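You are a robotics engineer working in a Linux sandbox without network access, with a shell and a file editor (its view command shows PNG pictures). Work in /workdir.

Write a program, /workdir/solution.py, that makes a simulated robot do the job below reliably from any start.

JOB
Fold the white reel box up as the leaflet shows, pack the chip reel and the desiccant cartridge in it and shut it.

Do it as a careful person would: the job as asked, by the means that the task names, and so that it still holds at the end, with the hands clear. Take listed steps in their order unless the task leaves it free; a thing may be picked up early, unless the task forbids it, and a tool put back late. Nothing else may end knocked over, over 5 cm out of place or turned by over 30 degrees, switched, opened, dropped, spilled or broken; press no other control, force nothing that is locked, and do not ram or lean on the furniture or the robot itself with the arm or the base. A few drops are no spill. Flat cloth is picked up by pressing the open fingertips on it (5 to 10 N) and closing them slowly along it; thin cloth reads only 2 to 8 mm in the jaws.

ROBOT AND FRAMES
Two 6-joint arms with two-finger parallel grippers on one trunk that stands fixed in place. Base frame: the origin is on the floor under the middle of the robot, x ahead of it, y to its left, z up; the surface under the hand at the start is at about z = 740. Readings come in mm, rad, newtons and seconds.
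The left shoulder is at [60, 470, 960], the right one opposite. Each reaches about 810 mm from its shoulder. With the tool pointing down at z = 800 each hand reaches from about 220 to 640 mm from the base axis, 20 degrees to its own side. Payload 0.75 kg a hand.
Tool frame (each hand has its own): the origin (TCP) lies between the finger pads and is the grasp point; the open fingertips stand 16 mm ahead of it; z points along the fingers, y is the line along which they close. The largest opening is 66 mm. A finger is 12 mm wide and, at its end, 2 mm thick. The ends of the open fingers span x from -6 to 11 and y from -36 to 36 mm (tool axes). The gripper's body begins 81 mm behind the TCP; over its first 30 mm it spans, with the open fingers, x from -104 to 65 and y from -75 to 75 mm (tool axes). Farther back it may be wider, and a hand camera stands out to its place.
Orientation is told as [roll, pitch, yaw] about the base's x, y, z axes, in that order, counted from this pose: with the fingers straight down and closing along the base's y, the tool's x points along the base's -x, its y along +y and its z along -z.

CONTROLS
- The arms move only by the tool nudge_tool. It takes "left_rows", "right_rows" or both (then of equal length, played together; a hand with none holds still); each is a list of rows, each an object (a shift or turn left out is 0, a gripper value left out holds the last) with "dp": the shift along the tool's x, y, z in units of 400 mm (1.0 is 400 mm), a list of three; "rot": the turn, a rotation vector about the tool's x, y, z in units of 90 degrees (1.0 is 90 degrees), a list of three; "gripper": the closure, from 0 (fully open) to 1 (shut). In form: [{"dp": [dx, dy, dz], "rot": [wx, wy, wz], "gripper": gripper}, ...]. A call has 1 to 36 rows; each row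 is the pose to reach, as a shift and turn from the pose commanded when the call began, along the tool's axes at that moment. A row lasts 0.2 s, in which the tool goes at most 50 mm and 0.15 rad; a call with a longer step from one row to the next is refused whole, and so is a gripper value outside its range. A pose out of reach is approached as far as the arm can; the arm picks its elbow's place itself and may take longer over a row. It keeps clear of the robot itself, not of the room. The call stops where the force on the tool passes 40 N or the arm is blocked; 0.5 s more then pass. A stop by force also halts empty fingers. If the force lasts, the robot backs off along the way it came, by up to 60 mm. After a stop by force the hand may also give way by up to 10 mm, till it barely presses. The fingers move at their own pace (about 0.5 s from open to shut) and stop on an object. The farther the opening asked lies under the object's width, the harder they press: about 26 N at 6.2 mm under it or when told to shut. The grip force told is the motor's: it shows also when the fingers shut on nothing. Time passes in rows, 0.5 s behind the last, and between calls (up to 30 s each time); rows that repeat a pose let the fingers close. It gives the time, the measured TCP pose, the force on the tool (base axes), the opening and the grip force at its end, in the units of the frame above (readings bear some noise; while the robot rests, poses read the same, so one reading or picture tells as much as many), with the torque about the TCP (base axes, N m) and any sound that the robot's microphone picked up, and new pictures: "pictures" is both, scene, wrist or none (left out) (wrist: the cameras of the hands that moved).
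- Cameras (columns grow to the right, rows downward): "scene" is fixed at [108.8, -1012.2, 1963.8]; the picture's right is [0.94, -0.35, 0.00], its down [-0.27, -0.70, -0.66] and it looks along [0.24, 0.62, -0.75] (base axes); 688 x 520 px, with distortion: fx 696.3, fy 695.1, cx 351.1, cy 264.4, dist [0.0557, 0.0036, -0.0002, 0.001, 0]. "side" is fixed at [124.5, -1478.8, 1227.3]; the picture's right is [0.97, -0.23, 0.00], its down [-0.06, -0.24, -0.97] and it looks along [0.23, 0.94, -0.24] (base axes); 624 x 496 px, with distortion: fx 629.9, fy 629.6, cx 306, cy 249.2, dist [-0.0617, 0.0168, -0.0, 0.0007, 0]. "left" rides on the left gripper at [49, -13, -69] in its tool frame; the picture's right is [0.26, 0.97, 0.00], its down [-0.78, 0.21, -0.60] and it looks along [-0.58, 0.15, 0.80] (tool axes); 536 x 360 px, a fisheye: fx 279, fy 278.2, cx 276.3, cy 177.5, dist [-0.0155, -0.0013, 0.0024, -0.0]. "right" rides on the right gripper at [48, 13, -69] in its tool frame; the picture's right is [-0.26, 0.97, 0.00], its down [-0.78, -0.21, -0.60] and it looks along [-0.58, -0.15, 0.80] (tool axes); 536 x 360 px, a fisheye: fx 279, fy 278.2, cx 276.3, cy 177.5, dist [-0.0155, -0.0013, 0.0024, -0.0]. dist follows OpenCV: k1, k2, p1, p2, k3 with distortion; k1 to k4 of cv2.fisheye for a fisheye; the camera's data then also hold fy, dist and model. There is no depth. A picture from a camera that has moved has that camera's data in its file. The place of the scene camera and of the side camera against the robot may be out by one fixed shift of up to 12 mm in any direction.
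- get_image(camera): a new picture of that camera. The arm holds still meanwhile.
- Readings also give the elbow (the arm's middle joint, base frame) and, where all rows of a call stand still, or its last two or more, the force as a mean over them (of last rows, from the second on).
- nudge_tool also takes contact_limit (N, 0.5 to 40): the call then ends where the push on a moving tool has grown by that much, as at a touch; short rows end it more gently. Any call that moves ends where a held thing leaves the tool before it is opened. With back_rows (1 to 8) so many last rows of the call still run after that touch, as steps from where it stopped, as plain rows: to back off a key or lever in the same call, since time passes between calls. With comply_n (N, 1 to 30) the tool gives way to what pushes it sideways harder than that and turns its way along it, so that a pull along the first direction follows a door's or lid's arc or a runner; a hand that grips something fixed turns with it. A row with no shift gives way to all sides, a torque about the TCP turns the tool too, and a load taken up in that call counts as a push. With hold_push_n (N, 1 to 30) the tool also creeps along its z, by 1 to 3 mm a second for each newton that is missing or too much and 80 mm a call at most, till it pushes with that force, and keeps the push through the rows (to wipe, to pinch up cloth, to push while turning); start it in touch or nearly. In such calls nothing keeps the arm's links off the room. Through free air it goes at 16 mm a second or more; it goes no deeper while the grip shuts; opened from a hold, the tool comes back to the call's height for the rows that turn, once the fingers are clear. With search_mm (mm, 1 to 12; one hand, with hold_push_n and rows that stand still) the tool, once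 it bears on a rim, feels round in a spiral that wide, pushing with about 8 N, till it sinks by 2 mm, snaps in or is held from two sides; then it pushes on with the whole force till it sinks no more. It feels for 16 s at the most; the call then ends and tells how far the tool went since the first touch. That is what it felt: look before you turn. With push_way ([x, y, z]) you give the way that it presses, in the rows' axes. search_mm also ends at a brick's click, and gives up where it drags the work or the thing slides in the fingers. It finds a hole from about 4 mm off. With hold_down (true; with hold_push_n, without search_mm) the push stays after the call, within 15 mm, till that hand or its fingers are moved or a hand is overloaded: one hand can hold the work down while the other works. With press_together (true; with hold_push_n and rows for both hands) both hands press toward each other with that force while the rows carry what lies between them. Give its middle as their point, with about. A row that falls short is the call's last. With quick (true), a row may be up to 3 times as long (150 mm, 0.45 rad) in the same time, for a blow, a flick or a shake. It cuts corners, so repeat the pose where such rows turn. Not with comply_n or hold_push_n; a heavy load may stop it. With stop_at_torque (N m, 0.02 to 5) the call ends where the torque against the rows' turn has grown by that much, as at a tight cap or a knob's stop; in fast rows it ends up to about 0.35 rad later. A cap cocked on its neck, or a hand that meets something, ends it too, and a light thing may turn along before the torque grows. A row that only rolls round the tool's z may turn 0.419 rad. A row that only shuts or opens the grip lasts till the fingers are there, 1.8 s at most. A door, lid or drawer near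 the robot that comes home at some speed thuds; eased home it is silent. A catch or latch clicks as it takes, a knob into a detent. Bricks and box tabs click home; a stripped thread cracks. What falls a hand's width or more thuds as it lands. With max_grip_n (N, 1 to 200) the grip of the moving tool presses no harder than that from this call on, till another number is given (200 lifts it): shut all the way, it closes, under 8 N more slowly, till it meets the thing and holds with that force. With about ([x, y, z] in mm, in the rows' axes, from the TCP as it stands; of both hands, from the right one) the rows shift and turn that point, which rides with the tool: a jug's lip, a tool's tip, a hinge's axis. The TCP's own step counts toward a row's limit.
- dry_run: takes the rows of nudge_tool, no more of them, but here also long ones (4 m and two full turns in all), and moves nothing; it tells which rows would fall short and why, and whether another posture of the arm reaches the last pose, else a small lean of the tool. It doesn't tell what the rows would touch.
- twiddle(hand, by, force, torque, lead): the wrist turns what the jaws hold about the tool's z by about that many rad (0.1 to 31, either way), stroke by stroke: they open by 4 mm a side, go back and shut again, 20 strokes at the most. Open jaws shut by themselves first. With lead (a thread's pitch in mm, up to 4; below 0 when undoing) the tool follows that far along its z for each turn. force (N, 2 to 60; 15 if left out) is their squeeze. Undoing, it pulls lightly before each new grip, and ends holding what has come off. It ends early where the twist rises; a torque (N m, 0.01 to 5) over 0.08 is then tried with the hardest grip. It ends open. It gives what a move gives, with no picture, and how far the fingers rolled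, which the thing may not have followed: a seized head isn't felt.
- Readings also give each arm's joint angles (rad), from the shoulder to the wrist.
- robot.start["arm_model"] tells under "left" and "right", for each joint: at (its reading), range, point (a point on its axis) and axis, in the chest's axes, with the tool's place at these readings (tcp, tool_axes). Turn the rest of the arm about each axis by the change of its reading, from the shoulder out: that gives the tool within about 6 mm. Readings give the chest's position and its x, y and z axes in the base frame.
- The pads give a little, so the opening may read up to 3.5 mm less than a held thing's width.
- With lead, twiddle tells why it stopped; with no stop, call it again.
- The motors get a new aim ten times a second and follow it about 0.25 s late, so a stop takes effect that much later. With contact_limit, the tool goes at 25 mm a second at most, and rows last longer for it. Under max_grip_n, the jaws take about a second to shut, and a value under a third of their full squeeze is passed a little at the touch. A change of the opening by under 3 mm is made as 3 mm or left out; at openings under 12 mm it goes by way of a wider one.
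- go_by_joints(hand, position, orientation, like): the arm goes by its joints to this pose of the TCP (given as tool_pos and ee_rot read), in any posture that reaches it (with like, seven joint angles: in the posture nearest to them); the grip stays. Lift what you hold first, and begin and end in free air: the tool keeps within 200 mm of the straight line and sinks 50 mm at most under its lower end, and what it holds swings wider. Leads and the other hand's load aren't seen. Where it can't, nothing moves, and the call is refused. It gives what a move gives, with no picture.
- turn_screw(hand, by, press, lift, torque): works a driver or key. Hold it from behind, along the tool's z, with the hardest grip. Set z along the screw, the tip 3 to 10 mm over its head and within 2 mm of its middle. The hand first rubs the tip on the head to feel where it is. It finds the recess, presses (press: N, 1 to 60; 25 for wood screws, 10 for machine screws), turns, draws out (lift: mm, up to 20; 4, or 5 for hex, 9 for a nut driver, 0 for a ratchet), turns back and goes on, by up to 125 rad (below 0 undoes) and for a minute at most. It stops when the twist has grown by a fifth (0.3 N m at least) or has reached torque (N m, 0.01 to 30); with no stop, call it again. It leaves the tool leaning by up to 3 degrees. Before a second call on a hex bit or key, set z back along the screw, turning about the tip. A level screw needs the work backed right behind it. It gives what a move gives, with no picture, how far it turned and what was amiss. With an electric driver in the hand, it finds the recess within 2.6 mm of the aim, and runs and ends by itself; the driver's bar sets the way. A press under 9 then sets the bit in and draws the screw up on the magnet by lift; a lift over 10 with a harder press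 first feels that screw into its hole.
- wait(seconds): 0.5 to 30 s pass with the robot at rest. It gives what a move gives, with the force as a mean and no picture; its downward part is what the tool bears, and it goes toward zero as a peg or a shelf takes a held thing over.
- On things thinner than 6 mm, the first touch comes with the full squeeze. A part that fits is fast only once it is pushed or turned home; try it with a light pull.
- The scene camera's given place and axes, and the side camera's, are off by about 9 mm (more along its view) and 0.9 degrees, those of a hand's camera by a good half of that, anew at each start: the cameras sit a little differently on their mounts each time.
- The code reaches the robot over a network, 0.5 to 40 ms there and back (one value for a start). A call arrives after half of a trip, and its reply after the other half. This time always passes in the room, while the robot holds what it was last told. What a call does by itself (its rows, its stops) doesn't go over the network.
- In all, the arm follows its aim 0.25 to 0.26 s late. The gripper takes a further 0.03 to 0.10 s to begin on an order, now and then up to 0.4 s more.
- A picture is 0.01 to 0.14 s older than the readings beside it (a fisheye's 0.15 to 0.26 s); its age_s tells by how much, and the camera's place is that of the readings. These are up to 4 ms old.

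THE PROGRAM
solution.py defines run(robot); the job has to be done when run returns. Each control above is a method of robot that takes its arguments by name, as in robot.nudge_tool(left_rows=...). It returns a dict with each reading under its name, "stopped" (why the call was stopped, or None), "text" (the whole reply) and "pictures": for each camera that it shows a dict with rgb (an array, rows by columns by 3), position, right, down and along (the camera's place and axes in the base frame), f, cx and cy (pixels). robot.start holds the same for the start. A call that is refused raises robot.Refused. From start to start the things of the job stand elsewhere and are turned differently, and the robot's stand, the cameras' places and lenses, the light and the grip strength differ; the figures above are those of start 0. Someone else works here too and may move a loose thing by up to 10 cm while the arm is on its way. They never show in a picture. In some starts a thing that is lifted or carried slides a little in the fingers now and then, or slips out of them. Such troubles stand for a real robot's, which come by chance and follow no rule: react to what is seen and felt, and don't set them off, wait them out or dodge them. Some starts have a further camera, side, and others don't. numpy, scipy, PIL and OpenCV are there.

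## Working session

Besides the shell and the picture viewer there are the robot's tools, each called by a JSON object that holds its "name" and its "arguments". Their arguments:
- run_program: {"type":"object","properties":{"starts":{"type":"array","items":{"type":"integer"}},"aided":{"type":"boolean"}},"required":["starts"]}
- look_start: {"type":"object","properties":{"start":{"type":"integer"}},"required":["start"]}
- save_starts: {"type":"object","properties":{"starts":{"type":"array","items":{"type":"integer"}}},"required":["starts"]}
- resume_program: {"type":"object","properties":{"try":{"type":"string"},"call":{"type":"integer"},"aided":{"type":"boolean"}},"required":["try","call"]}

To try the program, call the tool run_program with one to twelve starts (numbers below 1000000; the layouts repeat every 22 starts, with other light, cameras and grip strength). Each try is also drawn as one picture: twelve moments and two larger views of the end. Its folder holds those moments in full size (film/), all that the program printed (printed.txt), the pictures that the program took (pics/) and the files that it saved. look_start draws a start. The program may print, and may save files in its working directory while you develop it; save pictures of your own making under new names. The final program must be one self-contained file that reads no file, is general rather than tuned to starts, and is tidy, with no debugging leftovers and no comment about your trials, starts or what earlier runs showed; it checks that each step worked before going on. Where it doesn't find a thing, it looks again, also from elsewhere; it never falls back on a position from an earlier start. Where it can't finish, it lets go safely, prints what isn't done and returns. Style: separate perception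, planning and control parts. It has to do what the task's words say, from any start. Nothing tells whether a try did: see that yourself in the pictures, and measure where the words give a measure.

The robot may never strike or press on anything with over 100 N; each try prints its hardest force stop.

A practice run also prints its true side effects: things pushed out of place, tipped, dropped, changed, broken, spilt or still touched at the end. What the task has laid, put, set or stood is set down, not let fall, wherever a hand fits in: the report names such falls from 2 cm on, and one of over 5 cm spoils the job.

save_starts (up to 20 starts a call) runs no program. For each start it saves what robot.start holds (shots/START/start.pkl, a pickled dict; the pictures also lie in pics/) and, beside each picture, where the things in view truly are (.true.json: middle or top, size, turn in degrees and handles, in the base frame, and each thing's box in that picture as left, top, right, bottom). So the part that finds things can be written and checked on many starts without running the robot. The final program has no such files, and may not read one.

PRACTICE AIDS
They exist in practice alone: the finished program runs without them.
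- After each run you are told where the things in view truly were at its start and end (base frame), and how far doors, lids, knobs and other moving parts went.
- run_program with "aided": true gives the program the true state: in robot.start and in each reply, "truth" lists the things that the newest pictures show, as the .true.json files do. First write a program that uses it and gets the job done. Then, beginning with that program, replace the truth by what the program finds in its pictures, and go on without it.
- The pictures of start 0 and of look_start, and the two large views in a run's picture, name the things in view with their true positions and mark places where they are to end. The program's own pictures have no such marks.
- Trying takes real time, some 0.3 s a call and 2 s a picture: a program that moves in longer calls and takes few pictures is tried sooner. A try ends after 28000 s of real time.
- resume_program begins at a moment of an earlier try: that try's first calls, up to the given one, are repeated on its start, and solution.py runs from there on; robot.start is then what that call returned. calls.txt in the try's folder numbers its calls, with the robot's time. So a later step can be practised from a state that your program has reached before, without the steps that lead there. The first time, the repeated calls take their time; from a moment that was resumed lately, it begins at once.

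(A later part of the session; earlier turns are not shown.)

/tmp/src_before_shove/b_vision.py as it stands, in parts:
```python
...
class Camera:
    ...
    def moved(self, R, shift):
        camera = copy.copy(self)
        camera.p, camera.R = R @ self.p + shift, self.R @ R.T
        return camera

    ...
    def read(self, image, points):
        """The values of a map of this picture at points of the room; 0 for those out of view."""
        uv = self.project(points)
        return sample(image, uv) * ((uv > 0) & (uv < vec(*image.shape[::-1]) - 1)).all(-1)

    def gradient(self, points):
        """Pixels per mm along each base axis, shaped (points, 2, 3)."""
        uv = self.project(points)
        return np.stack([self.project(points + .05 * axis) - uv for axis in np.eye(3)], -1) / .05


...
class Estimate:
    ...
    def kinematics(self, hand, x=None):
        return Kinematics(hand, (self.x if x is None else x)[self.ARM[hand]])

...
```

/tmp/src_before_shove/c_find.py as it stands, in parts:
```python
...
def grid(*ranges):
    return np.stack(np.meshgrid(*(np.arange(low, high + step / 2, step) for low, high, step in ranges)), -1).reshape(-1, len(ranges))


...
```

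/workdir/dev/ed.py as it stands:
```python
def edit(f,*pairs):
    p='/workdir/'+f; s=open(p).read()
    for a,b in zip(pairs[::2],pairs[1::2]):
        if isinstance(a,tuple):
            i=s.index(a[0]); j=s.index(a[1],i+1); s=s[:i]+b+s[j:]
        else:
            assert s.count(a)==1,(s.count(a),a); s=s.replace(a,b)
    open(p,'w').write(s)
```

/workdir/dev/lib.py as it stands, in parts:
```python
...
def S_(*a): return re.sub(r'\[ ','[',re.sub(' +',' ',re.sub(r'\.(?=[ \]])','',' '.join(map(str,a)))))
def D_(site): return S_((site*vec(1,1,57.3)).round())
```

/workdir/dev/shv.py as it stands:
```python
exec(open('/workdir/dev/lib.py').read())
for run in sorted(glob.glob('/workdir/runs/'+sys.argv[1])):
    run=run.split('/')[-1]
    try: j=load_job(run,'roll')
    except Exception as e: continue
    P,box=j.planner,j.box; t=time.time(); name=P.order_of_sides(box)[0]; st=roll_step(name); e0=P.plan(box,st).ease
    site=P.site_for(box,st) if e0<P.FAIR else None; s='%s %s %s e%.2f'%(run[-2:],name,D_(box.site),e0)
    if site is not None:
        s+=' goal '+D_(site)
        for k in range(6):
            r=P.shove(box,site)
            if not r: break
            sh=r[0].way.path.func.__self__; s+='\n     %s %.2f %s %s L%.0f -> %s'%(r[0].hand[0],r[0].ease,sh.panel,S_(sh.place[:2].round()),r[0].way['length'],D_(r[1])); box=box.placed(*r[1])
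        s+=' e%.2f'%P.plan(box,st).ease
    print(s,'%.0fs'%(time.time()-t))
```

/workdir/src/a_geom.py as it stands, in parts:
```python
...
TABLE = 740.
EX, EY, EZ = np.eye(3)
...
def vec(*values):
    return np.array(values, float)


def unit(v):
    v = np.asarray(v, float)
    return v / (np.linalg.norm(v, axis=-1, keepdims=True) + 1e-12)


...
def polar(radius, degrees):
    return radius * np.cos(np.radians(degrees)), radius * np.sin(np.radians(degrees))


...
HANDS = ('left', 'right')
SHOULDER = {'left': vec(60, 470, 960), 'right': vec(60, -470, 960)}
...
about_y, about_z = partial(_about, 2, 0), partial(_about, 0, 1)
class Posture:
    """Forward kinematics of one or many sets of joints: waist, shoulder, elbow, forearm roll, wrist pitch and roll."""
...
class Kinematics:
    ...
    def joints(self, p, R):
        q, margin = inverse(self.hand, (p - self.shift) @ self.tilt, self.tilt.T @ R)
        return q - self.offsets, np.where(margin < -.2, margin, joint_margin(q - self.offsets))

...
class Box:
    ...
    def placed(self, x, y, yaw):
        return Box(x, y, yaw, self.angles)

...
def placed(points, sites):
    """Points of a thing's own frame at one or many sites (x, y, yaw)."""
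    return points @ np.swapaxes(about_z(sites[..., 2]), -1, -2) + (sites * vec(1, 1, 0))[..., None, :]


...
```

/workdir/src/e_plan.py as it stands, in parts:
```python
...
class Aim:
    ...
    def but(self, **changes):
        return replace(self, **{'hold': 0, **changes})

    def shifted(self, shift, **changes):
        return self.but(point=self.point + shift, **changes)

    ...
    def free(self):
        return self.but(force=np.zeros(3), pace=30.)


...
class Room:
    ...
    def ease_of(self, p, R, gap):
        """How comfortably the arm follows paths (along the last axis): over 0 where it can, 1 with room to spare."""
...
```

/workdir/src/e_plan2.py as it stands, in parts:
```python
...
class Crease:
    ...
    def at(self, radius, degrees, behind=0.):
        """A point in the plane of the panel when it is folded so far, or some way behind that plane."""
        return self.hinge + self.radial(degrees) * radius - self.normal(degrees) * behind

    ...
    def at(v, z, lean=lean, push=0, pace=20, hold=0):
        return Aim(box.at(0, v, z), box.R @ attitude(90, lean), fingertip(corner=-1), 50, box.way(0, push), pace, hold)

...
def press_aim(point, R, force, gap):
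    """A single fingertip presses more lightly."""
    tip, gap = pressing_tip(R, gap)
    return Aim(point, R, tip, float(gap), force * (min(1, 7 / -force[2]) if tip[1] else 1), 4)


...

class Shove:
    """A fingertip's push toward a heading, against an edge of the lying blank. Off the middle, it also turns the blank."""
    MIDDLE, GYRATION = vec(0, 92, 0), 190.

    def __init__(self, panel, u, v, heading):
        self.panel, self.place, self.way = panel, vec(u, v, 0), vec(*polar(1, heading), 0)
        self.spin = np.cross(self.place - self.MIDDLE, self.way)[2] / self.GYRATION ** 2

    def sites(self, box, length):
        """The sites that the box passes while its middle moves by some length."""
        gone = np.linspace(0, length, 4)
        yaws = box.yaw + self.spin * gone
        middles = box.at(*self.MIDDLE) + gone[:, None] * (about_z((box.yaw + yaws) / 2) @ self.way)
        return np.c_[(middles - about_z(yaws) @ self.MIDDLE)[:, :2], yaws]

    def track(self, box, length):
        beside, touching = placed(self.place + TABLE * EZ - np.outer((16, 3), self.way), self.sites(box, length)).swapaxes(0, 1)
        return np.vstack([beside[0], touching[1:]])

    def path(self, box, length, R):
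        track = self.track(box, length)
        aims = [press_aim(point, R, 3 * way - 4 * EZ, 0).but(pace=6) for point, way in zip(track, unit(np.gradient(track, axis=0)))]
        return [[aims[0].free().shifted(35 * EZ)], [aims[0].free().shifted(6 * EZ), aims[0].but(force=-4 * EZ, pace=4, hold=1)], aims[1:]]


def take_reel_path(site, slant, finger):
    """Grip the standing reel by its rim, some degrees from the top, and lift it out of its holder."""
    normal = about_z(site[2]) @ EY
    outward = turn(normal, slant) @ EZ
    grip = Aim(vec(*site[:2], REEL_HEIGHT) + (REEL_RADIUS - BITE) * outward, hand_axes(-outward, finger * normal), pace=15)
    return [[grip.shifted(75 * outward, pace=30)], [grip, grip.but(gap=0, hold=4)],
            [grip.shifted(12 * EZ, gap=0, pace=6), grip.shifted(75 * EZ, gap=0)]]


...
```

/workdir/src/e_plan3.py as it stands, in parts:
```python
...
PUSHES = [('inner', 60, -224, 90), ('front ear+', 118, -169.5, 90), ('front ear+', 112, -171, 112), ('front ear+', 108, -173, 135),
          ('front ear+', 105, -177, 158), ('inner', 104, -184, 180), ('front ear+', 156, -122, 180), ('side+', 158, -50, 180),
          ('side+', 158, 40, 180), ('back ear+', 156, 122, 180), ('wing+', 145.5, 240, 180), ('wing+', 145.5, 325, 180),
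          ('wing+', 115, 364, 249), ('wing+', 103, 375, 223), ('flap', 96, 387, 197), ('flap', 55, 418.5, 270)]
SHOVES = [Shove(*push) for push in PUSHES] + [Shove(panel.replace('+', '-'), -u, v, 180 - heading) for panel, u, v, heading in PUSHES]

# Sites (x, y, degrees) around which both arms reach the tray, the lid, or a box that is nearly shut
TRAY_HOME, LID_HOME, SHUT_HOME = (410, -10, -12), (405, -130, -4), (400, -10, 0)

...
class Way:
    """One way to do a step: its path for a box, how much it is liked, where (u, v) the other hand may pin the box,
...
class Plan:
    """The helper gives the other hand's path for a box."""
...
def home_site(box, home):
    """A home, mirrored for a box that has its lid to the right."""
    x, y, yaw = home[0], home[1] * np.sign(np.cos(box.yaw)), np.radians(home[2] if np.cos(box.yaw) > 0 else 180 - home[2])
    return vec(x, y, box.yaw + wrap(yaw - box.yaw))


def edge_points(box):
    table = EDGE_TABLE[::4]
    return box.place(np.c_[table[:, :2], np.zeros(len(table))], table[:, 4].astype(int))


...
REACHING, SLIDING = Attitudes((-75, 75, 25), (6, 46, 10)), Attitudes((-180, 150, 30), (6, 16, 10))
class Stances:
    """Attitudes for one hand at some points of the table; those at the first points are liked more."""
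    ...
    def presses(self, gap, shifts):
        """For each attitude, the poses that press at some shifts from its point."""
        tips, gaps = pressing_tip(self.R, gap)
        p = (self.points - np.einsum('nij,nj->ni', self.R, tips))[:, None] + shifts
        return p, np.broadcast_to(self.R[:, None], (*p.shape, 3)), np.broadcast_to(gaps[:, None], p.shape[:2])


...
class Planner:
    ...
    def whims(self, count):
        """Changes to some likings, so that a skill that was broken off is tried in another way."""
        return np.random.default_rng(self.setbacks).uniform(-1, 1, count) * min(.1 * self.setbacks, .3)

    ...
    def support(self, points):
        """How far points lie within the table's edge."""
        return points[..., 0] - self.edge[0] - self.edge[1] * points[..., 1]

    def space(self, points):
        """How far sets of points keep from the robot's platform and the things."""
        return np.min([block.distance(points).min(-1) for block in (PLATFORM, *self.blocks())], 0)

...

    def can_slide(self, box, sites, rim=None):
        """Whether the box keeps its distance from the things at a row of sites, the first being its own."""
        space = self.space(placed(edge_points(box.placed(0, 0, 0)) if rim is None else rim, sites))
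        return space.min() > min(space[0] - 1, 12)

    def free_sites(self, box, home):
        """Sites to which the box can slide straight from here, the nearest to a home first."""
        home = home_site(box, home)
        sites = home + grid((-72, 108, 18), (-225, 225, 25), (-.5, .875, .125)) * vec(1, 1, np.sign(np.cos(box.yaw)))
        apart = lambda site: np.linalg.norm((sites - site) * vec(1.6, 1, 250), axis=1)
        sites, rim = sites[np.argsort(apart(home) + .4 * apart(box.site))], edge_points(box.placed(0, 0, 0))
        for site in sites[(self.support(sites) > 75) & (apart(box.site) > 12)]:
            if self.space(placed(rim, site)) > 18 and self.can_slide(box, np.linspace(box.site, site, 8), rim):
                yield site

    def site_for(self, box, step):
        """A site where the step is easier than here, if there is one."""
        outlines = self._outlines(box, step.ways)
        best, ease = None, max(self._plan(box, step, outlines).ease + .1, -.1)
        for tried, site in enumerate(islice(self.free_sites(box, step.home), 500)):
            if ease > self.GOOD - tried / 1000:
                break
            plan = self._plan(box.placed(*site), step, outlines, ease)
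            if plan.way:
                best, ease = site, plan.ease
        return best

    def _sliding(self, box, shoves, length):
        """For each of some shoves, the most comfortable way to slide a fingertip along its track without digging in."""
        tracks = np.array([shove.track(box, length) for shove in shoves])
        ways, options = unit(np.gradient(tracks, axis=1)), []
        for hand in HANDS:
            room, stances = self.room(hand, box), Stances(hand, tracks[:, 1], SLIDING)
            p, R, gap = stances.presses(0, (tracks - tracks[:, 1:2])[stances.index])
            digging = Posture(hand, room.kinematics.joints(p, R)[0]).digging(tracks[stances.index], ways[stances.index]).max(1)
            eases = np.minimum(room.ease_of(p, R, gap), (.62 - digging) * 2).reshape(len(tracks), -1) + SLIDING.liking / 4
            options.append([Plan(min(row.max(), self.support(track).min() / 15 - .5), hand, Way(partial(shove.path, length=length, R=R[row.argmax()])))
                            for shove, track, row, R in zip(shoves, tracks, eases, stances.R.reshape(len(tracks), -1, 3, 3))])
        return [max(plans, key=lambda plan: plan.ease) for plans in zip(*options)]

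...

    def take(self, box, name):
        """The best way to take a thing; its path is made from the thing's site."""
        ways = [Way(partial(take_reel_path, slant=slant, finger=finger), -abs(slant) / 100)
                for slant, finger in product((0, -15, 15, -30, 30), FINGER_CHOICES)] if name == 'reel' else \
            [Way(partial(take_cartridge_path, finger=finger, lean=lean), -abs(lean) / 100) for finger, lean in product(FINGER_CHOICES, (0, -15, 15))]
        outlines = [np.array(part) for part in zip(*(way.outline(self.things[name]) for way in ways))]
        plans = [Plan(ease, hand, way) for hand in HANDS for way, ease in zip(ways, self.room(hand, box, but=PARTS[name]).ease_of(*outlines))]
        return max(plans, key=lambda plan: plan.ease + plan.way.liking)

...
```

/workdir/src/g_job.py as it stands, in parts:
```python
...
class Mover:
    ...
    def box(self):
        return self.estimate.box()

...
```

```bash
cd /workdir && cat > /tmp/e.py <<'EOF'
exec(open('/workdir/dev/ed.py').read())
edit('src/e_plan2.py', ("class Shove:", "def take_reel_path"), '''class Shove:
    """A fingertip's push against an edge of the lying blank, which moves its middle by some length toward a heading, and turns it.
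    Its track and the sites that the box passes are told in the box's frame at the start."""
    MIDDLE, GYRATION = vec(0, 92, 0), 190.

    def __init__(self, panel, u, v, heading, length):
        place, way, gone = vec(u, v, 0), vec(*polar(1, heading), 0), np.linspace(0, length, 4)
        yaws = gone * np.cross(place - self.MIDDLE, way)[2] / self.GYRATION ** 2
        self.sites = self.MIDDLE + gone[:, None] * (about_z(yaws / 2) @ way) - about_z(yaws) @ self.MIDDLE + np.outer(yaws, EZ)
        self.track = np.vstack([place - 16 * way, placed((place - 3 * way)[None], self.sites[1:])[:, 0]]) + TABLE * EZ
        self.place = (*place, panel)

    def path(self, box, R):
        track = placed(self.track, box.site)
        aims = [press_aim(point, R, 3 * way - 4 * EZ, 0).but(pace=6) for point, way in zip(track, unit(np.gradient(track, axis=0)))]
        return [[aims[0].free().shifted(35 * EZ)], [aims[0].free().shifted(6 * EZ), aims[0].but(force=-4 * EZ, pace=4, hold=1)], aims[1:]]


''')
edit('src/e_plan3.py', ("SHOVES = ", "\n# Sites (x, y, degrees)"), '''PUSHES += [(panel.replace('+', '-'), -u, v, 180 - heading) for panel, u, v, heading in PUSHES]
SHOVES = [Shove(*push, length) for push, length in product(PUSHES, (6, 12, 20, 30, 45, 65, 90, 120))]
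''', "def edge_points(box):", '''def moved(sites, moves):
    """Where each of some moves, told in the box's frame, takes it from each of some sites."""
    return placed(moves, sites) + sites[..., None, :] * EZ


def apart(sites, site):
    return np.linalg.norm((sites - site) * vec(1.6, 1, 250), axis=-1)


def edge_points(box):''', ("    def can_slide(self", "    def site_for"), '''    def free_sites(self, box, home):
        """Sites to which the box can slide straight from here, the nearest to a home first."""
        home = home_site(box, home)
        sites = home + grid((-72, 108, 18), (-225, 225, 25), (-.5, .875, .125)) * vec(1, 1, np.sign(np.cos(box.yaw)))
        sites, rim = sites[np.argsort(apart(sites, home) + .4 * apart(sites, box.site))], edge_points(box.placed(0, 0, 0))
        least = min(self.space(edge_points(box)) - 1, 12)
        for site in sites[(self.support(sites) > 75) & (apart(sites, box.site) > 12)]:
            if self.space(placed(rim, site)) > 18 and self.space(placed(rim, np.linspace(box.site, site, 8))).min() > least:
                yield site

''', ("    def _sliding(self", "    def take(self, box, name):"), '''    def _sliding(self, box, shove):
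        """The most comfortable way to slide a fingertip along the track of a shove without digging in."""
        track, plans = placed(shove.track, box.site), []
        for hand in HANDS:
            room, stances = self.room(hand, box), Stances(hand, track[1:2], SLIDING)
            p, R, gap = stances.presses(0, track - track[1])
            digging = Posture(hand, room.kinematics.joints(p, R)[0]).digging(track, unit(np.gradient(track, axis=0))).max(1)
            eases = np.minimum(room.ease_of(p, R, gap), (.62 - digging) * 2) + SLIDING.liking / 4 + self.whims(len(p))
            plans.append(Plan(eases.max(), hand, Way(partial(shove.path, R=stances.R[eases.argmax()]))))
        return max(plans, key=lambda plan: plan.ease)

    def _within_reach(self, tracks, reach):
        """A quick guess whether a fingertip can slide along each of some tracks."""
        far = np.min([np.linalg.norm((tracks - SHOULDER[hand])[..., :2], axis=-1).max(-1) for hand in HANDS], 0)
        return (far < reach) & (self.support(tracks).min(-1) > 7) & (self.space(tracks) > 55)

    def shove(self, box, site):
        """Search for the fewest shoves that bring the blank to a site. Gives the plan of the first one and where it ends,
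        or nothing if the blank is as near as it can get."""
        shoves = [shove for shove in SHOVES if box.at(*shove.place)[2] < TABLE + 2.5]
        moves, ends = np.array([shove.sites[-1] for shove in shoves]), np.vstack([shove.track[::3] for shove in shoves])
        rim, least = edge_points(box.placed(0, 0, 0))[::3], min(self.space(edge_points(box)) - 1, 15)
        plan = cache(lambda i: self._sliding(box, shoves[i]))
        sites, firsts, best, lowest = box.site[None], None, None, apart(box.site, site)
        for count in range(1, 9):
            reached = moved(sites, moves)
            before, made = np.nonzero(self._within_reach(placed(ends, sites).reshape(len(sites), -1, 2, 3), 720 if count == 1 else 640))
            costs = apart(reached[before, made], site) + 8 * count
            order = np.argsort(costs)
            kept = order[np.sort(np.unique((reached[before, made][order] / vec(8, 12, .03)).round(), axis=0, return_index=True)[1])][:400]
            kept = kept[self.space(placed(rim, np.linspace(sites[before[kept]], reached[before[kept], made[kept]], 3)[1:])).min(0) > least]
            if count == 1:
                kept = kept[[plan(i).ease > -.1 for i in made[kept]]]
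            if not len(kept) or lowest < 8 * count:
                break
            sites, firsts = reached[before[kept], made[kept]], made[kept] if count == 1 else firsts[before[kept]]
            if costs[kept[0]] < lowest:
                best, lowest = (plan(firsts[0]), moved(box.site, moves)[firsts[0]]), costs[kept[0]]
        return best

''')
edit('dev/shv.py', "sh.panel,S_(sh.place[:2].round()),r[0].way['length']", "sh.place[3],sh.place[:2],np.linalg.norm(sh.track[0]-sh.track[-1])")
EOF
python3 /tmp/e.py; python3 dev/shv.py '122*' | sed 's/^ *\([rl] [-0-9.]*\) .* L/\1 L/' | tr '\n' ';' | sed 's/  */ /g; s/s;/s\n/g'; dev/mk "free whole" && dev/fk 13 22 | tail -2 | sed 's/shove  to//g'
```

```text
26 side+ [365 -95 -5] e-inf goal [410 90 9];r 0.29 L159 -> [383 25 6];r 0.42 L43 -> [400 42 10];r 0.56 L58 -> [409 86 9] e0.23 11s
28 side+ [461 -10 -5] e0.08 goal [428 -35 -12];l 0.98 L78 -> [430 -68 -6];r 0.75 L61 -> [426 -37 -12] e0.69 4s
30 side+ [475 -7 14] e-0.20 goal [482 40 17];r 0.74 L58 -> [481 37 14] e0.00 7s
31 side+ [415 -113 10] e-0.30 goal [428 -35 -12];r 0.58 L159 -> [387 5 -1];l 0.44 L131 -> [406 -43 -15];r 0.30 L43 -> [428 -33 -12] e0.76 5s
32 side+ [461 -58 26] e-inf goal [428 -35 -12];r 0.95 L61 -> [441 -34 21];l 0.49 L120 -> [454 -124 13];r 0.73 L159 -> [421 -36 -4];l 0.85 L66 -> [429 -37 -11] e0.74 7s
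33 side+ [445 83 -3] e0.61 1s
36 side+ [416 -127 24] e-inf goal [428 -60 9];r 0.32 L208 -> [355 -17 1];r 0.22 L59 -> [384 6 6];l 0.74 L120 -> [412 -80 14];l 0.56 L66 -> [416 -126 10];r 0.69 L78 -> [428 -62 10] e0.47 10s
37 side+ [467 -78 15] e-0.12 goal [446 -35 -5];r 0.94 L118 -> [437 -17 3];l 0.51 L66 -> [448 -38 -3] e0.34 7s
38 side+ [473 -106 36] e-inf goal [446 -60 -19];r 0.95 L159 -> [407 -39 19];l 0.49 L156 -> [420 -159 9];r 0.59 L133 -> [447 -43 8];l 0.69 L66 -> [445 -89 4];r 0.94 L67 -> [437 -44 -0];l 0.39 L150 -> [448 -59 -19] e0.54 13s
39 side+ [410 62 -21] e0.45 0s
41 side+ [407 -66 6] e-inf goal [428 -35 -12];r 0.46 L78 -> [424 -4 6];l 0.35 L150 -> [437 -18 -12];l 0.97 L33 -> [426 -35 -13] e0.72 6s
42 side+ [394 -138 6] e-inf goal [428 -35 -12];r 0.58 L159 -> [376 -18 -6];l 0.40 L176 -> [392 -87 -25];r 0.47 L118 -> [432 -32 -13] e0.73 7s
cpu 34 s
bearings   edge [232.   0.]; 364 221 163; 368 177 163; 375 298 174; 407 183 175; 424 213 185;roll side- {0.60 r a85f1s-24 };fold side- 151 18 {0.32 l a85f-1s-24l8 };tilt side+ {0.67 l a0f1s0 };fold side+ 151 18 {0.27 r a85f-1s-24l14 };carry  to 392 210 192;turn_ear back ear+ 147 {0.55 r h225l20f1 };carry  to 356 135 163;turn_ear back ear- 147 {0.84 r h225l20f1 };turn_ear front ear+ 147 {0.75 l h45l10f-1 };turn_ear front ear- 147 {0.76 l h0l0f-1 };carry  to 392 160 171;tilt front {0.11 r a60f-1s-30 };curl  {0.49 l f1s0 };tuck  {0.49 l f-1s0 };seat_tabs  {1.00 l f1l0 };carry  to 405 205 177;
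```

```bash
cd /workdir && ls && wc -l src/*.py && cat dev/mk && ls runs 2>/dev/null | tail -5
```

```text
__pycache__
dev
pics
runs
shots
solution.py
src
start0
v
   336 src/a_geom.py
   450 src/b_vision.py
   112 src/c_find.py
   221 src/e_plan.py
   363 src/e_plan2.py
   438 src/e_plan3.py
   200 src/f_control.py
   608 src/g_job.py
  2728 total
#!/bin/bash
# usage: mk TRIAL [RUN MARK] : builds solution.py from src + shim + trial
cd /workdir; : > /tmp/state.py
if [ -n "$2" ]; then python3 -c "
import pickle,base64
m=pickle.load(open('runs/$2/marks.pkl','rb'))['$3']; print('STATE=%r'%base64.b64encode(pickle.dumps(m)).decode(),file=open('/tmp/state.py','w')); print('call',m['n'])"; fi
cat src/[a-y]_*.py dev/shim.py /tmp/state.py $(for f in $1; do echo dev/$f.py; done) > solution.py; python3 -m py_compile solution.py
python3 dev/dup.py
125_start58
125_start60
125_start63
125_start64
126_start38
```

```bash
cd /workdir && cat src/g_job.py
```

```text
# ======================================================================================================
# Control: getting about, and looking
# ======================================================================================================

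class Mover:
    """Both hands, and moves that keep clear of all that is known to be on the table."""

    def __init__(self, robot):
        self.estimate = Estimate()
        self.rig, self.planner = Rig(robot, self.estimate), Planner(self.estimate)

    @property
    def box(self):
        return self.estimate.box()

    @property
    def things(self):
        return self.planner.things

    def angle(self, name):
        return self.box.angles[name]

    def room(self, hand, load=None):
        return self.planner.room(hand, self.box).beside(self.rig.balls(other(hand)), load)

    def go(self, hand, aim, load=None):
        """Take a clear way through the air."""
        room = self.room(hand, load)
        goal, margin = room.kinematics.joints(aim.tcp, aim.R)
        if margin < -.03:
            raise Unreachable(f'the {hand} hand cannot reach')
        self.rig.travel(hand, room.way(self.rig.arms[hand].q, goal, max(aim.gap, self.rig.aim(hand).gap)), aim)

    def withdraw(self, *hands):
        for hand in hands or HANDS:
            if np.linalg.norm(self.rig.aim(hand).tcp - rest_aim(hand).tcp) > 5:
                self.go(hand, rest_aim(hand))

    def lift_off(self, *hands, height=35.):
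        for hand in hands:
            self.rig.let_up(hand)
        self.rig.move_both({hand: [self.rig.aim(hand).free().shifted(height * EZ)] for hand in hands})

    def let_go(self):
        """Bring the hands clear from wherever a step was broken off."""
        low = {hand: self.rig.actual(hand).free().but(gap=min(self.rig.width(hand) + 25, OPEN), hold=2)
               for hand in HANDS if self.rig.actual(hand).point[2] < TABLE + 220}
        while low:
            ways = [(hand, [aim.shifted(length * unit(EZ - back * aim.R[:, 2]), pace=10) for length in (25, 60)])
                    for hand, aim in low.items() for back in (1, 0, 9)]
            hand, way = max(ways, key=lambda way: self.room(way[0]).ease(way[1]))
            self.rig.let_up(hand)
            with suppress(Failure):
                self.rig.move(hand, low.pop(hand), *way)
        for hand in 2 * HANDS:
            with suppress(Failure):
                self.withdraw(hand)


class Observer(Mover):
    """Keeps the estimate of the box and the sites of the things up to date."""

    def views(self, shots):
        return [(self.estimate.camera(shot)[0], shot.tones) for shot in shots]

    def shot_from(self, hand, aim):
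        self.go(hand, aim)
        return self.rig.shot(hand)

    def survey(self, shift=0.):
        """Pictures of the whole table."""
        shots = []
        for hand in HANDS:
            shots += [self.shot_from(hand, aim.shifted(shift * EX)) for aim in survey_aims(hand)]
            self.withdraw(hand)
        return shots + [self.rig.shot('scene')]

    def find_box(self, nearby):
        """Look for the box, first near its last place if it has one; gives the pictures."""
        for shift in (0, 50, -40):
            shots = self.survey(shift)
            if locate_box(self.estimate, shots, self.views(shots), nearby and shift >= 0):
                return shots
        raise Failure('the box was not found')

    def find_things(self, names, shots):
        for name in names:
            for shift in (50, -40, None):
                site, shown = find_thing(self.views(shots), name, self.planner.blocks(PARTS[name]) + panel_blocks(self.box))
                if shown.sum() > .6:
                    self.things[name] = site
                    break
                if shift is None:
                    raise Failure(f'the {name} was not found')
                shots = shots + self.survey(shift)

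    def get_bearings(self):
        """Find everything, and learn the arms' errors from close looks at the blank."""
        for hand in HANDS:
            self.rig.synchronise(hand, 20)
            self.rig.shot(hand)
        self.withdraw()
        shots = self.find_box(nearby=False)
        self.find_things(('leaflet', 'reel'), shots)
        for hand in HANDS:
            for aim in self.planner.close_looks(self.box, hand):
                self.estimate.update(self.shot_from(hand, aim))
            self.withdraw(hand)
        self.find_things(('leaflet', 'reel', 'cartridge'), shots)
        self.planner.edge = find_table_edge(self.views(shots))
        return self.views(shots)

    def glance(self, hand):
        """Update the estimate from where a hand is; tells whether the box was seen."""
        return self.estimate.update(self.rig.shot(hand)) is not None

    def look_at(self, *names):
        """Measure the place of the box and the angles of some panels near what is expected; gives the pictures."""
        shots, seen = [], False
        for hand, aim in self.planner.viewpoints(self.estimate.shapes(self.box)[0], ('base', *names)[-1]):
            with suppress(Unreachable):
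                shots.append(self.shot_from(hand, aim))
                seen = self.estimate.update(shots[-1], .6, 50) or seen
            self.withdraw(hand)
            if seen and all(self.estimate.angle_spread(name) < 2.5 for name in names):
                break
        return shots if seen else self.find_box(nearby=True)

    def inspect(self, *names):
        """Measure the box after it has been handled. A panel that is not where it was expected is sought at all angles."""
        self.estimate.loosen_place(3, .02)
        for name, angle in self.box.angles.items():
            self.estimate.loosen_angle(name, 1.5 if abs(angle) > 4 else .5)
        shots = self.look_at(*names)
        for name in names:
            for guess in (45, 100, 0, None):
                if not self.estimate.in_doubt(name):
                    break
                if guess is None:
                    raise Failure(f'{name} cannot be seen')
                self.estimate.expect_angle(name, guess, 30)
                shots = self.look_at(name)
        return shots

    def seen_in_box(self, name):
        """Where (u, v) a thing lies in the open box, if it does."""
        for _ in range(2):
            site = find_packed(self.views(self.inspect()), name, self.box)
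            if site is not None:
                return self.box.local(vec(*site[:2], TABLE))[:2]
        return None


# ======================================================================================================
# Control: skills
# ======================================================================================================

def front_shapes(*shapes):
    return [{'front': (front, 3), 'top': (top, 3), 'inner': (inner, 3)} for front, top, inner in shapes]


def lid_shapes(*shapes):
    return [{'back': (back, 3), 'lid': (lid, 3)} for back, lid in shapes]


# What to expect of the hinges after some skills: angle and spread.
CURLED = front_shapes((9, 0, 0), (15, 5, 2), (25, 8, 2), (36, 12, 2), (47, 29, 2), (49, 42, 2))
BENT_OVER = front_shapes((49, 42, 2), (50, 50, 25), (51, 53, 62), (42, 55, 50), (52, 42, 76))
TUCKED = {'front': (89.5, 1), 'top': (85, 1.5), 'inner': (94, 1.5), 'front ear+': (89.6, .5), 'front ear-': (89.6, .5), 'side+': (89.7, 1), 'side-': (89.7, 1)}
RAISED = lid_shapes((35, 9), (26, 6), (44, 12), (35, 20), (35, 30), (18, 30), (1, 28), (2, 0))
AJAR = {'back': (90.3, .7), 'lid': (75, 3), 'back ear+': (90, .5), 'back ear-': (90, .5)}
SHUT = {'back': (87.7, 1), 'lid': (94, 1.5), 'flap': (86, 1)}
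SPRUNG = [shape | {'flap': (60, 10)} for shape in lid_shapes((50, 50), (42, 44), (38, 30), (38, 18), (35, 9), (60, 53), (72, 56), (84, 66), (86, 77))]


class Worker(Observer):
    """Each skill brings the box to where it can be done, does it, and tells the estimate what to expect."""

    def prepare(self, step):
        """Slide the box to where a step can be done, and plan it."""
        plan = self.planner.plan(self.box, step)
        for tried in range(4):
            site = self.planner.site_for(self.box, step) if plan.ease < Planner.FAIR - .07 * tried else None
            if site is None:
                break
            self.slide_box(site)
            plan = self.planner.plan(self.box, step)
        return plan

    def approach(self, starts):
        """Bring the hands to their starts; tells whether the box is still where it was when they were planned."""
        def unmoved(planned=self.box.site):
            return np.linalg.norm((self.box.site - planned) * vec(1, 1, 200)) < 8

        for inspected in (False, True):
            for hand, aim in starts.items():
                self.go(hand, aim)
            if (self.glance(hand) or inspected) and unmoved():
                return True
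            self.withdraw(*reversed(starts))
            self.inspect()
            if not unmoved():
                break
        return False

    def begin(self, step, here=False):
        """Bring both hands to their starts and pin the box; gives the plan and the rest of the working hand's path."""
        for _ in range(4):
            plan = self.planner.plan(self.box, step) if here else self.prepare(step)
            if plan.ease < Planner.LEAST:
                raise Unreachable('the hands cannot reach the box')
            helper = other(plan.hand)
            starts = {helper: plan.helper(self.box)[0][0]} if plan.helper else {}
            if self.approach(starts | {plan.hand: plan.way.path(self.box)[0][0].but(gap=OPEN)}):
                break
        else:
            raise Failure('the box does not keep still')
        if plan.way.pins:
            _, touch, (press,) = plan.helper(self.box)
            self.rig.move(helper, *touch)
            self.rig.push(helper, press.force, -EZ)
            self.estimate.loosen_place(2, .012)
            self.glance(plan.hand)
        (start,), *stages = plan.way.path(self.box)
        if start.gap < OPEN:
            self.rig.move(plan.hand, start.but(hold=1))
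        return plan, stages

    def end(self, plan):
        if plan.way.pins:
            self.lift_off(other(plan.hand))
        self.withdraw(plan.hand, other(plan.hand))

    def follow(self, hand, stages):
        for stage in stages:
            self.rig.move(hand, *stage)

    def check_grip(self, hand):
        if self.rig.width(hand) < 1:
            raise Failure('the wall is not between the fingers')

    def slide_box(self, site):
        """Move the box toward a site: by an upright wall as far as one hold allows, or else by shoves."""
        walls = tuple(name for name in WALLS if self.angle(name) > 72)
        for share in (1, .7, .45, .25):
            goal = self.box.site + share * (site - self.box.site)
            if walls and self.planner.plan(self.box, carry_step(walls, goal)).ease > .1:
                return self.carry(walls, goal)
        for plan, goal in islice(iter(lambda: self.planner.shove(self.box, site), None), 6):
            self.shove(plan, goal)

    def carry(self, walls, site):
        plan, (grip, *stages) = self.begin(carry_step(walls, site), here=True)
        self.rig.move(plan.hand, *grip)
        self.check_grip(plan.hand)
        self.estimate.expect_place(*site, 5, .04)
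        self.estimate.loosen_angle(plan.way['name'], 2.5)
        self.follow(plan.hand, stages)
        self.end(plan)
        self.inspect()

    def shove(self, plan, site):
        """The mat holds the fingertip back, so each stroke is aimed further by what the last one lagged."""
        hand, lead, ((above,), down, strokes) = plan.hand, np.zeros(3), plan.way.path(self.box)
        if not self.approach({hand: above}):
            return
        self.rig.move(hand, *down)
        self.estimate.expect_place(*site, 10, .05)
        with suppress(Stopped):
            for aim in strokes + strokes[-1:]:
                self.rig.move(hand, aim.shifted(lead), hold_push_n=3)
                lead += .7 * np.clip(aim.point - self.rig.actual(hand).point, -20, 20) * vec(1, 1, 0)
        self.rig.relax(hand)
        self.lift_off(hand)
        self.withdraw()
        self.inspect()

    def meet_edge(self, hand, edge):
        """Slide a fingertip along the table until it bears on an edge; gives how far that is from the plan."""
        way, table = unit(edge.force), self.rig.actual(hand).point[2]
        last, extra = self.rig.actual(hand).point, 0.
        for _ in range(6):
            self.rig.push(hand, edge.force + extra * way - (3 - extra / 2) * EZ, way)
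            point = self.rig.actual(hand).point
            beyond, moved, last = (point - edge.point) @ way, (point - last) @ way, point
            if beyond > 6 or point[2] > table + 2.2:
                raise Failure('the fingertip went over the edge')
            if moved < .8:
                if beyond > -2 or extra > 3:
                    break
                extra += 2
        return way * beyond + EZ * (point - edge.point)[2]

    def roll(self, name):
        plan, (approach, (edge,), *strokes) = self.begin(roll_step(name))
        self.rig.move(plan.hand, *approach)
        shift = self.meet_edge(plan.hand, edge)
        self.estimate.expect_angle(name, 8, 5)
        self.follow(plan.hand, ([aim.shifted(shift) for aim in stroke] for stroke in strokes))
        self.end(plan)

    def tilt(self, name):
        plan, (grip, up, down) = self.begin(tilt_step(name))
        self.estimate.loosen_angle(plan.way['name'], 3.5)
        self.estimate.expect_angle(name, 9, 5)
        for stage in (grip, up):
            self.rig.move(plan.hand, *stage)
            self.check_grip(plan.hand)
        self.rig.move(plan.hand, *down)
        self.end(plan)

    def fold(self, name, final, dwell=0):
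        plan, (approach, *strokes, leave) = self.begin(fold_step(name, final))
        hand, crease = plan.hand, Crease.of(self.box, name, plan.way['along'])
        self.estimate.expect_angle(name, max(final - 58, self.angle(name)), 10)
        for ear in (ear for ear in HINGES if PANELS[ear][0] == name and final > 110):
            self.estimate.expect_angle(ear, self.angle(ear) - 15, 10)
        self.rig.move(hand, *approach, *strokes[0])
        with suppress(Stopped):
            for stroke in strokes[1:] + 3 * (final > 110) * [[strokes[-1][-1].but(hold=1)]]:
                if crease.angle(self.rig.actual(hand).point, 2) < final - 2:
                    self.rig.insist(hand, .75)
                    self.rig.move(hand, *stroke)
            if dwell:
                self.rig.wait(dwell)
        self.rig.let_up(hand)
        self.rig.move(hand, *leave)
        self.end(plan)

    def turn_ear(self, name, final):
        plan, (*strokes, leave) = self.begin(ear_step(name, final))
        self.estimate.expect_angle(name, 84, 10)
        self.estimate.loosen_angle(PANELS[name][0], 3)
        self.follow(plan.hand, strokes)
        self.rig.wait(8)
        self.rig.move(plan.hand, *leave)
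        self.end(plan)

    def curl(self):
        plan, stages = self.begin(front_step(curl_path, -2))
        self.estimate.outcomes = CURLED
        self.follow(plan.hand, stages)
        self.end(plan)

    def tuck(self):
        again = self.angle('inner') > 35
        plan, (over, down, press, regrip, leave) = self.begin(front_step(partial(tuck_path, again=again), 3))
        self.estimate.outcomes = BENT_OVER[2:] if again else CURLED[-2:]
        self.rig.move(plan.hand, *over)
        self.estimate.outcomes = TUCKED, *BENT_OVER
        self.rig.move(plan.hand, *down)
        self.estimate.loosen_place(5, .05)
        for stage in (press, regrip + press, regrip + press):
            if self.rig.clicks < 2:
                self.rig.move(plan.hand, *stage)
                self.rig.relax(plan.hand)
        self.rig.move(plan.hand, *leave)
        self.end(plan)

    def seat_tabs(self):
        plan, stages = self.begin(seat_step())
        self.estimate.outcomes = TUCKED, *BENT_OVER[2:]
        self.follow(plan.hand, stages)
        self.end(plan)

    def raise_lid(self):
        plan, (*stages, leave) = self.begin(raise_step(flat=self.angle('back') + self.angle('lid') < 8))
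        self.estimate.loosen_angle('flap', 5)
        self.estimate.outcomes = RAISED
        self.follow(plan.hand, stages)
        self.rig.wait(10)
        self.rig.move(plan.hand, *leave)
        self.end(plan)

    def nudge_reel(self, heading, off, goal):
        plan, stages = self.begin(nudge_step(heading, off, goal))
        self.follow(plan.hand, stages)
        self.end(plan)

    def holds(self, hand, name):
        return abs(self.rig.width(hand) - {'reel': REEL_WIDTH, 'cartridge': 2 * CARTRIDGE[1]}[name]) < 6

    def take(self, name):
        """Pick a thing up from the table; gives the hand that holds it, and the path that would put it back."""
        for _ in range(6):
            if name not in self.things:
                self.find_things([name], self.survey())
            plan = self.planner.take(self.box, name)
            if plan.ease < Planner.LEAST:
                raise Unreachable(f'the {name} is out of reach')
            views = self.views([self.shot_from(plan.hand, plan.way.path(self.things[name])[0][0])])
            site, shown = fit_site(views, SHAPES[name], self.things[name], vec(6, 6, .1))
            if shown[0] > .3:
                (above,), grip, lift = plan.way.path(site)
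                self.follow(plan.hand, (grip, lift))
                if self.holds(plan.hand, name):
                    del self.things[name]
                    self.things.update({'holder': site} if name == 'reel' else {})
                    return plan.hand, [[*lift[::-1], grip[1]], [grip[0].but(hold=3), above]]
            self.let_go()
            del self.things[name]
        raise Failure(f'the {name} could not be picked up')

    def transfer(self, name, path_for):
        """Take a thing and lay it down along the path for the hand that has it."""
        hand, back = self.take(name)
        try:
            (above,), *stages = path_for(hand)
            self.go(hand, above, name)
        except Unreachable:
            self.follow(hand, back)
            raise
        if not self.holds(hand, name):
            raise Failure(f'the {name} slipped out of the fingers')
        self.follow(hand, stages)
        self.withdraw()

    def lay_in(self, name):
        def path_for(hand):
            plan = self.planner.plan(self.box, lay_step(name, hand))
            if plan.ease < Planner.LEAST:
                raise Unreachable(f'the {hand} hand cannot reach into the box')
            return plan.way.path(self.box)

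        if name not in self.things:
            self.find_things([name], self.survey())
        self.prepare(lay_step(name, self.planner.take(self.box, name).hand))
        self.transfer(name, path_for)

    def check_lid(self, hand, most):
        if -self.rig.lag(hand)[2] > most:
            raise Failure('the lid does not go down')

    def tuck_flap(self, plan, downs):
        """With the lid held ajar, get the flap behind the front wall, so that the lid sinks under the hand on it."""
        front, rear = plan.hand, other(plan.hand)
        self.estimate.loosen_place(2, .015)
        self.estimate.outcomes = AJAR,
        self.glance(front)
        self.estimate.outcomes = SHUT, *SPRUNG
        *_, sweep, rub, release, _, _ = plan.way.path(self.box)
        self.rig.move(front, *sweep)
        for down in downs:
            self.rig.move_both({front: rub, rear: [down]})
            if self.rig.lag(rear)[2] > -5.5:
                break
        self.rig.move(front, *release)
        self.check_lid(rear, 6.5)

    def close_lid(self):
        plan, (block, clear, *_) = self.begin(shut_step())
        front, rear = plan.hand, other(plan.hand)
        behind, *over, downs, off = plan.helper(self.box)
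        self.rig.move(front, *block)
        self.estimate.outcomes = SPRUNG
        try:
            for stage in over:
                self.rig.move(rear, *stage)
                self.check_lid(rear, 8)
            self.rig.move(front, *clear)
            self.tuck_flap(plan, downs)
        except Failure:
            self.rig.move(rear, self.rig.actual(rear).free(), over[0][-2].free(), *behind)
            raise
        *_, press, leave = plan.way.path(self.box)
        self.rig.move(front, *press)
        self.rig.move(rear, *off)
        self.rig.wait(15)
        self.rig.move(front, *leave)
        self.estimate.outcomes = SHUT, SPRUNG[-2]
        self.end(plan)
        self.estimate.outcomes = SHUT, *SPRUNG


# ======================================================================================================
# The job
# ======================================================================================================

class Job(Worker):
    """The steps in the leaflet's order; each is measured, and repeated if it has not worked."""

    def attempt(self, what, skill):
        """Try a skill; if it is broken off, bring the hands clear."""
        try:
            skill()
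            self.planner.setbacks = 0
        except Failure as trouble:
            print(f'{what}: {trouble}')
            self.planner.setbacks += 1
            self.let_go()
            self.estimate.loosen_place(8, .05)

    def achieve(self, what, done, skill, panels, tries=5):
        for _ in range(tries):
            if not done():
                self.attempt(what, skill)
                self.inspect(*panels)
        if not done():
            raise Failure(f'{what} did not work')

    def stand_up(self, name, least, final, dwell):
        """Bend a panel a little so that a fingertip fits under it, then fold it over so far that it springs back upright."""
        finals = [final]

        def skill():
            if self.angle(name) < 5:
                return self.tilt(name) if max(map(self.angle, WALLS)) > 72 else self.roll(name)
            if self.angle(name) > least - 25:
                finals.append(min(finals[-1] + max(least - self.angle(name), 1), 165))
            self.fold(name, finals[-1], dwell)

        self.achieve(f'folding {name}', lambda: self.angle(name) >= least, skill, [name], 7)

    def clear_space(self, views):
        """Put the cartridge aside if it lies where the blank needs to turn."""
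        site = self.planner.parking(self.box, lambda points: bare_mat(views, points))
        if site is not None:
            self.attempt('putting the cartridge aside', lambda: self.transfer('cartridge', partial(self.planner.set_down, self.box, site)))
            self.find_things(['cartridge'], self.survey())

    def fold_sides(self):
        for name in self.planner.order_of_sides(self.box):
            self.stand_up(name, 88, 151, 18)

    def fold_ears(self, names=EARS, least=83.5):
        for name in names:
            finals = iter((147, 151, 153, 155, 155))
            self.achieve(f'folding {name}', lambda: self.angle(name) >= least, lambda: self.turn_ear(name, next(finals)), [name])

    def fold_front(self):
        """Roll the front in over the ears, and press it till both tabs have clicked into their slots."""
        panels = ['front', 'top', 'inner']

        def stands():
            return self.angle('front') > 84 and self.angle('top') + self.angle('inner') > 165

        def skill():
            if self.angle('front') < 5:
                return self.tilt('front')
            if self.angle('front') < 35:
                return self.curl()
            if not stands():
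                self.rig.clicks = 0
                for side in WALLS[:2]:
                    if self.angle(side) < 88:
                        self.fold(side, 97)
            self.attempt('tucking the inner wall in', self.tuck)
            self.inspect(*panels)
            if stands():
                self.seat_tabs()

        self.achieve('rolling the front wall in', lambda: stands() and self.rig.clicks >= 2, skill, panels, 8)

    def fold_lid(self):
        for name, least, final, dwell in (('wing+', 90, 152, 12), ('wing-', 90, 152, 12), ('flap', 52, 124, 0)):
            self.stand_up(name, least, final, dwell)

    def fold_back(self):
        """An ear that has sprung out would keep the back wall down."""
        def skill():
            for ear in EARS[:2]:
                self.estimate.loosen_angle(ear, 7)
                self.inspect(ear)
            self.fold_ears(EARS[:2], 82.5)
            self.raise_lid()

        self.achieve('raising the back wall', lambda: self.angle('back') > 20, skill, ['back', 'lid'], 4)

    def pack(self, name):
        """Lay a thing in the box; gives where (u, v) it lies."""
        for _ in range(3):
            self.attempt(f'packing the {name}', lambda: self.lay_in(name))
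            place = self.seen_in_box(name)
            if place is not None:
                return place
        raise Failure(f'the {name} does not lie in the box')

    def pack_reel(self):
        """Lay the reel in, and centre it between the places where the wings will come down."""
        place, goal = self.pack('reel'), vec(.37 * (max(self.angle('wing-'), 90) - max(self.angle('wing+'), 90)), 4)
        for _ in range(4):
            if place is not None and abs(place - goal).max() > 5.5:
                heading = max((45, 135, 225, 315), key=lambda heading: (place - goal) @ polar(1, heading))
                self.attempt('centring the reel', lambda: self.nudge_reel(heading, place @ polar(1, heading), goal @ polar(1, heading)))
                place = self.seen_in_box('reel')

    def shut(self):
        self.achieve('shutting the lid', lambda: self.angle('back') + self.angle('lid') > 178.5, self.close_lid, ['lid'])

    def steps(self):
        return {'find the things': lambda: self.clear_space(self.get_bearings()), 'fold the sides up': self.fold_sides,
                'fold the ears in': self.fold_ears, 'roll the front wall in': self.fold_front, 'fold the wings and the flap': self.fold_lid,
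                'raise the back wall': self.fold_back, 'pack the reel': self.pack_reel, 'pack the cartridge': lambda: self.pack('cartridge'),
                'shut the box': self.shut}


def run(robot):
    job = Job(robot)
    for done, step in enumerate(job.steps().values()):
        try:
            step()
        except (Failure, robot.Refused) as trouble:
            print(f'Stopped, since {trouble}. Not done: {", ".join(list(job.steps())[done:])}.')
            with suppress(Failure, robot.Refused):
                job.let_go()
            return
    print('The box is folded, packed and shut.')
```

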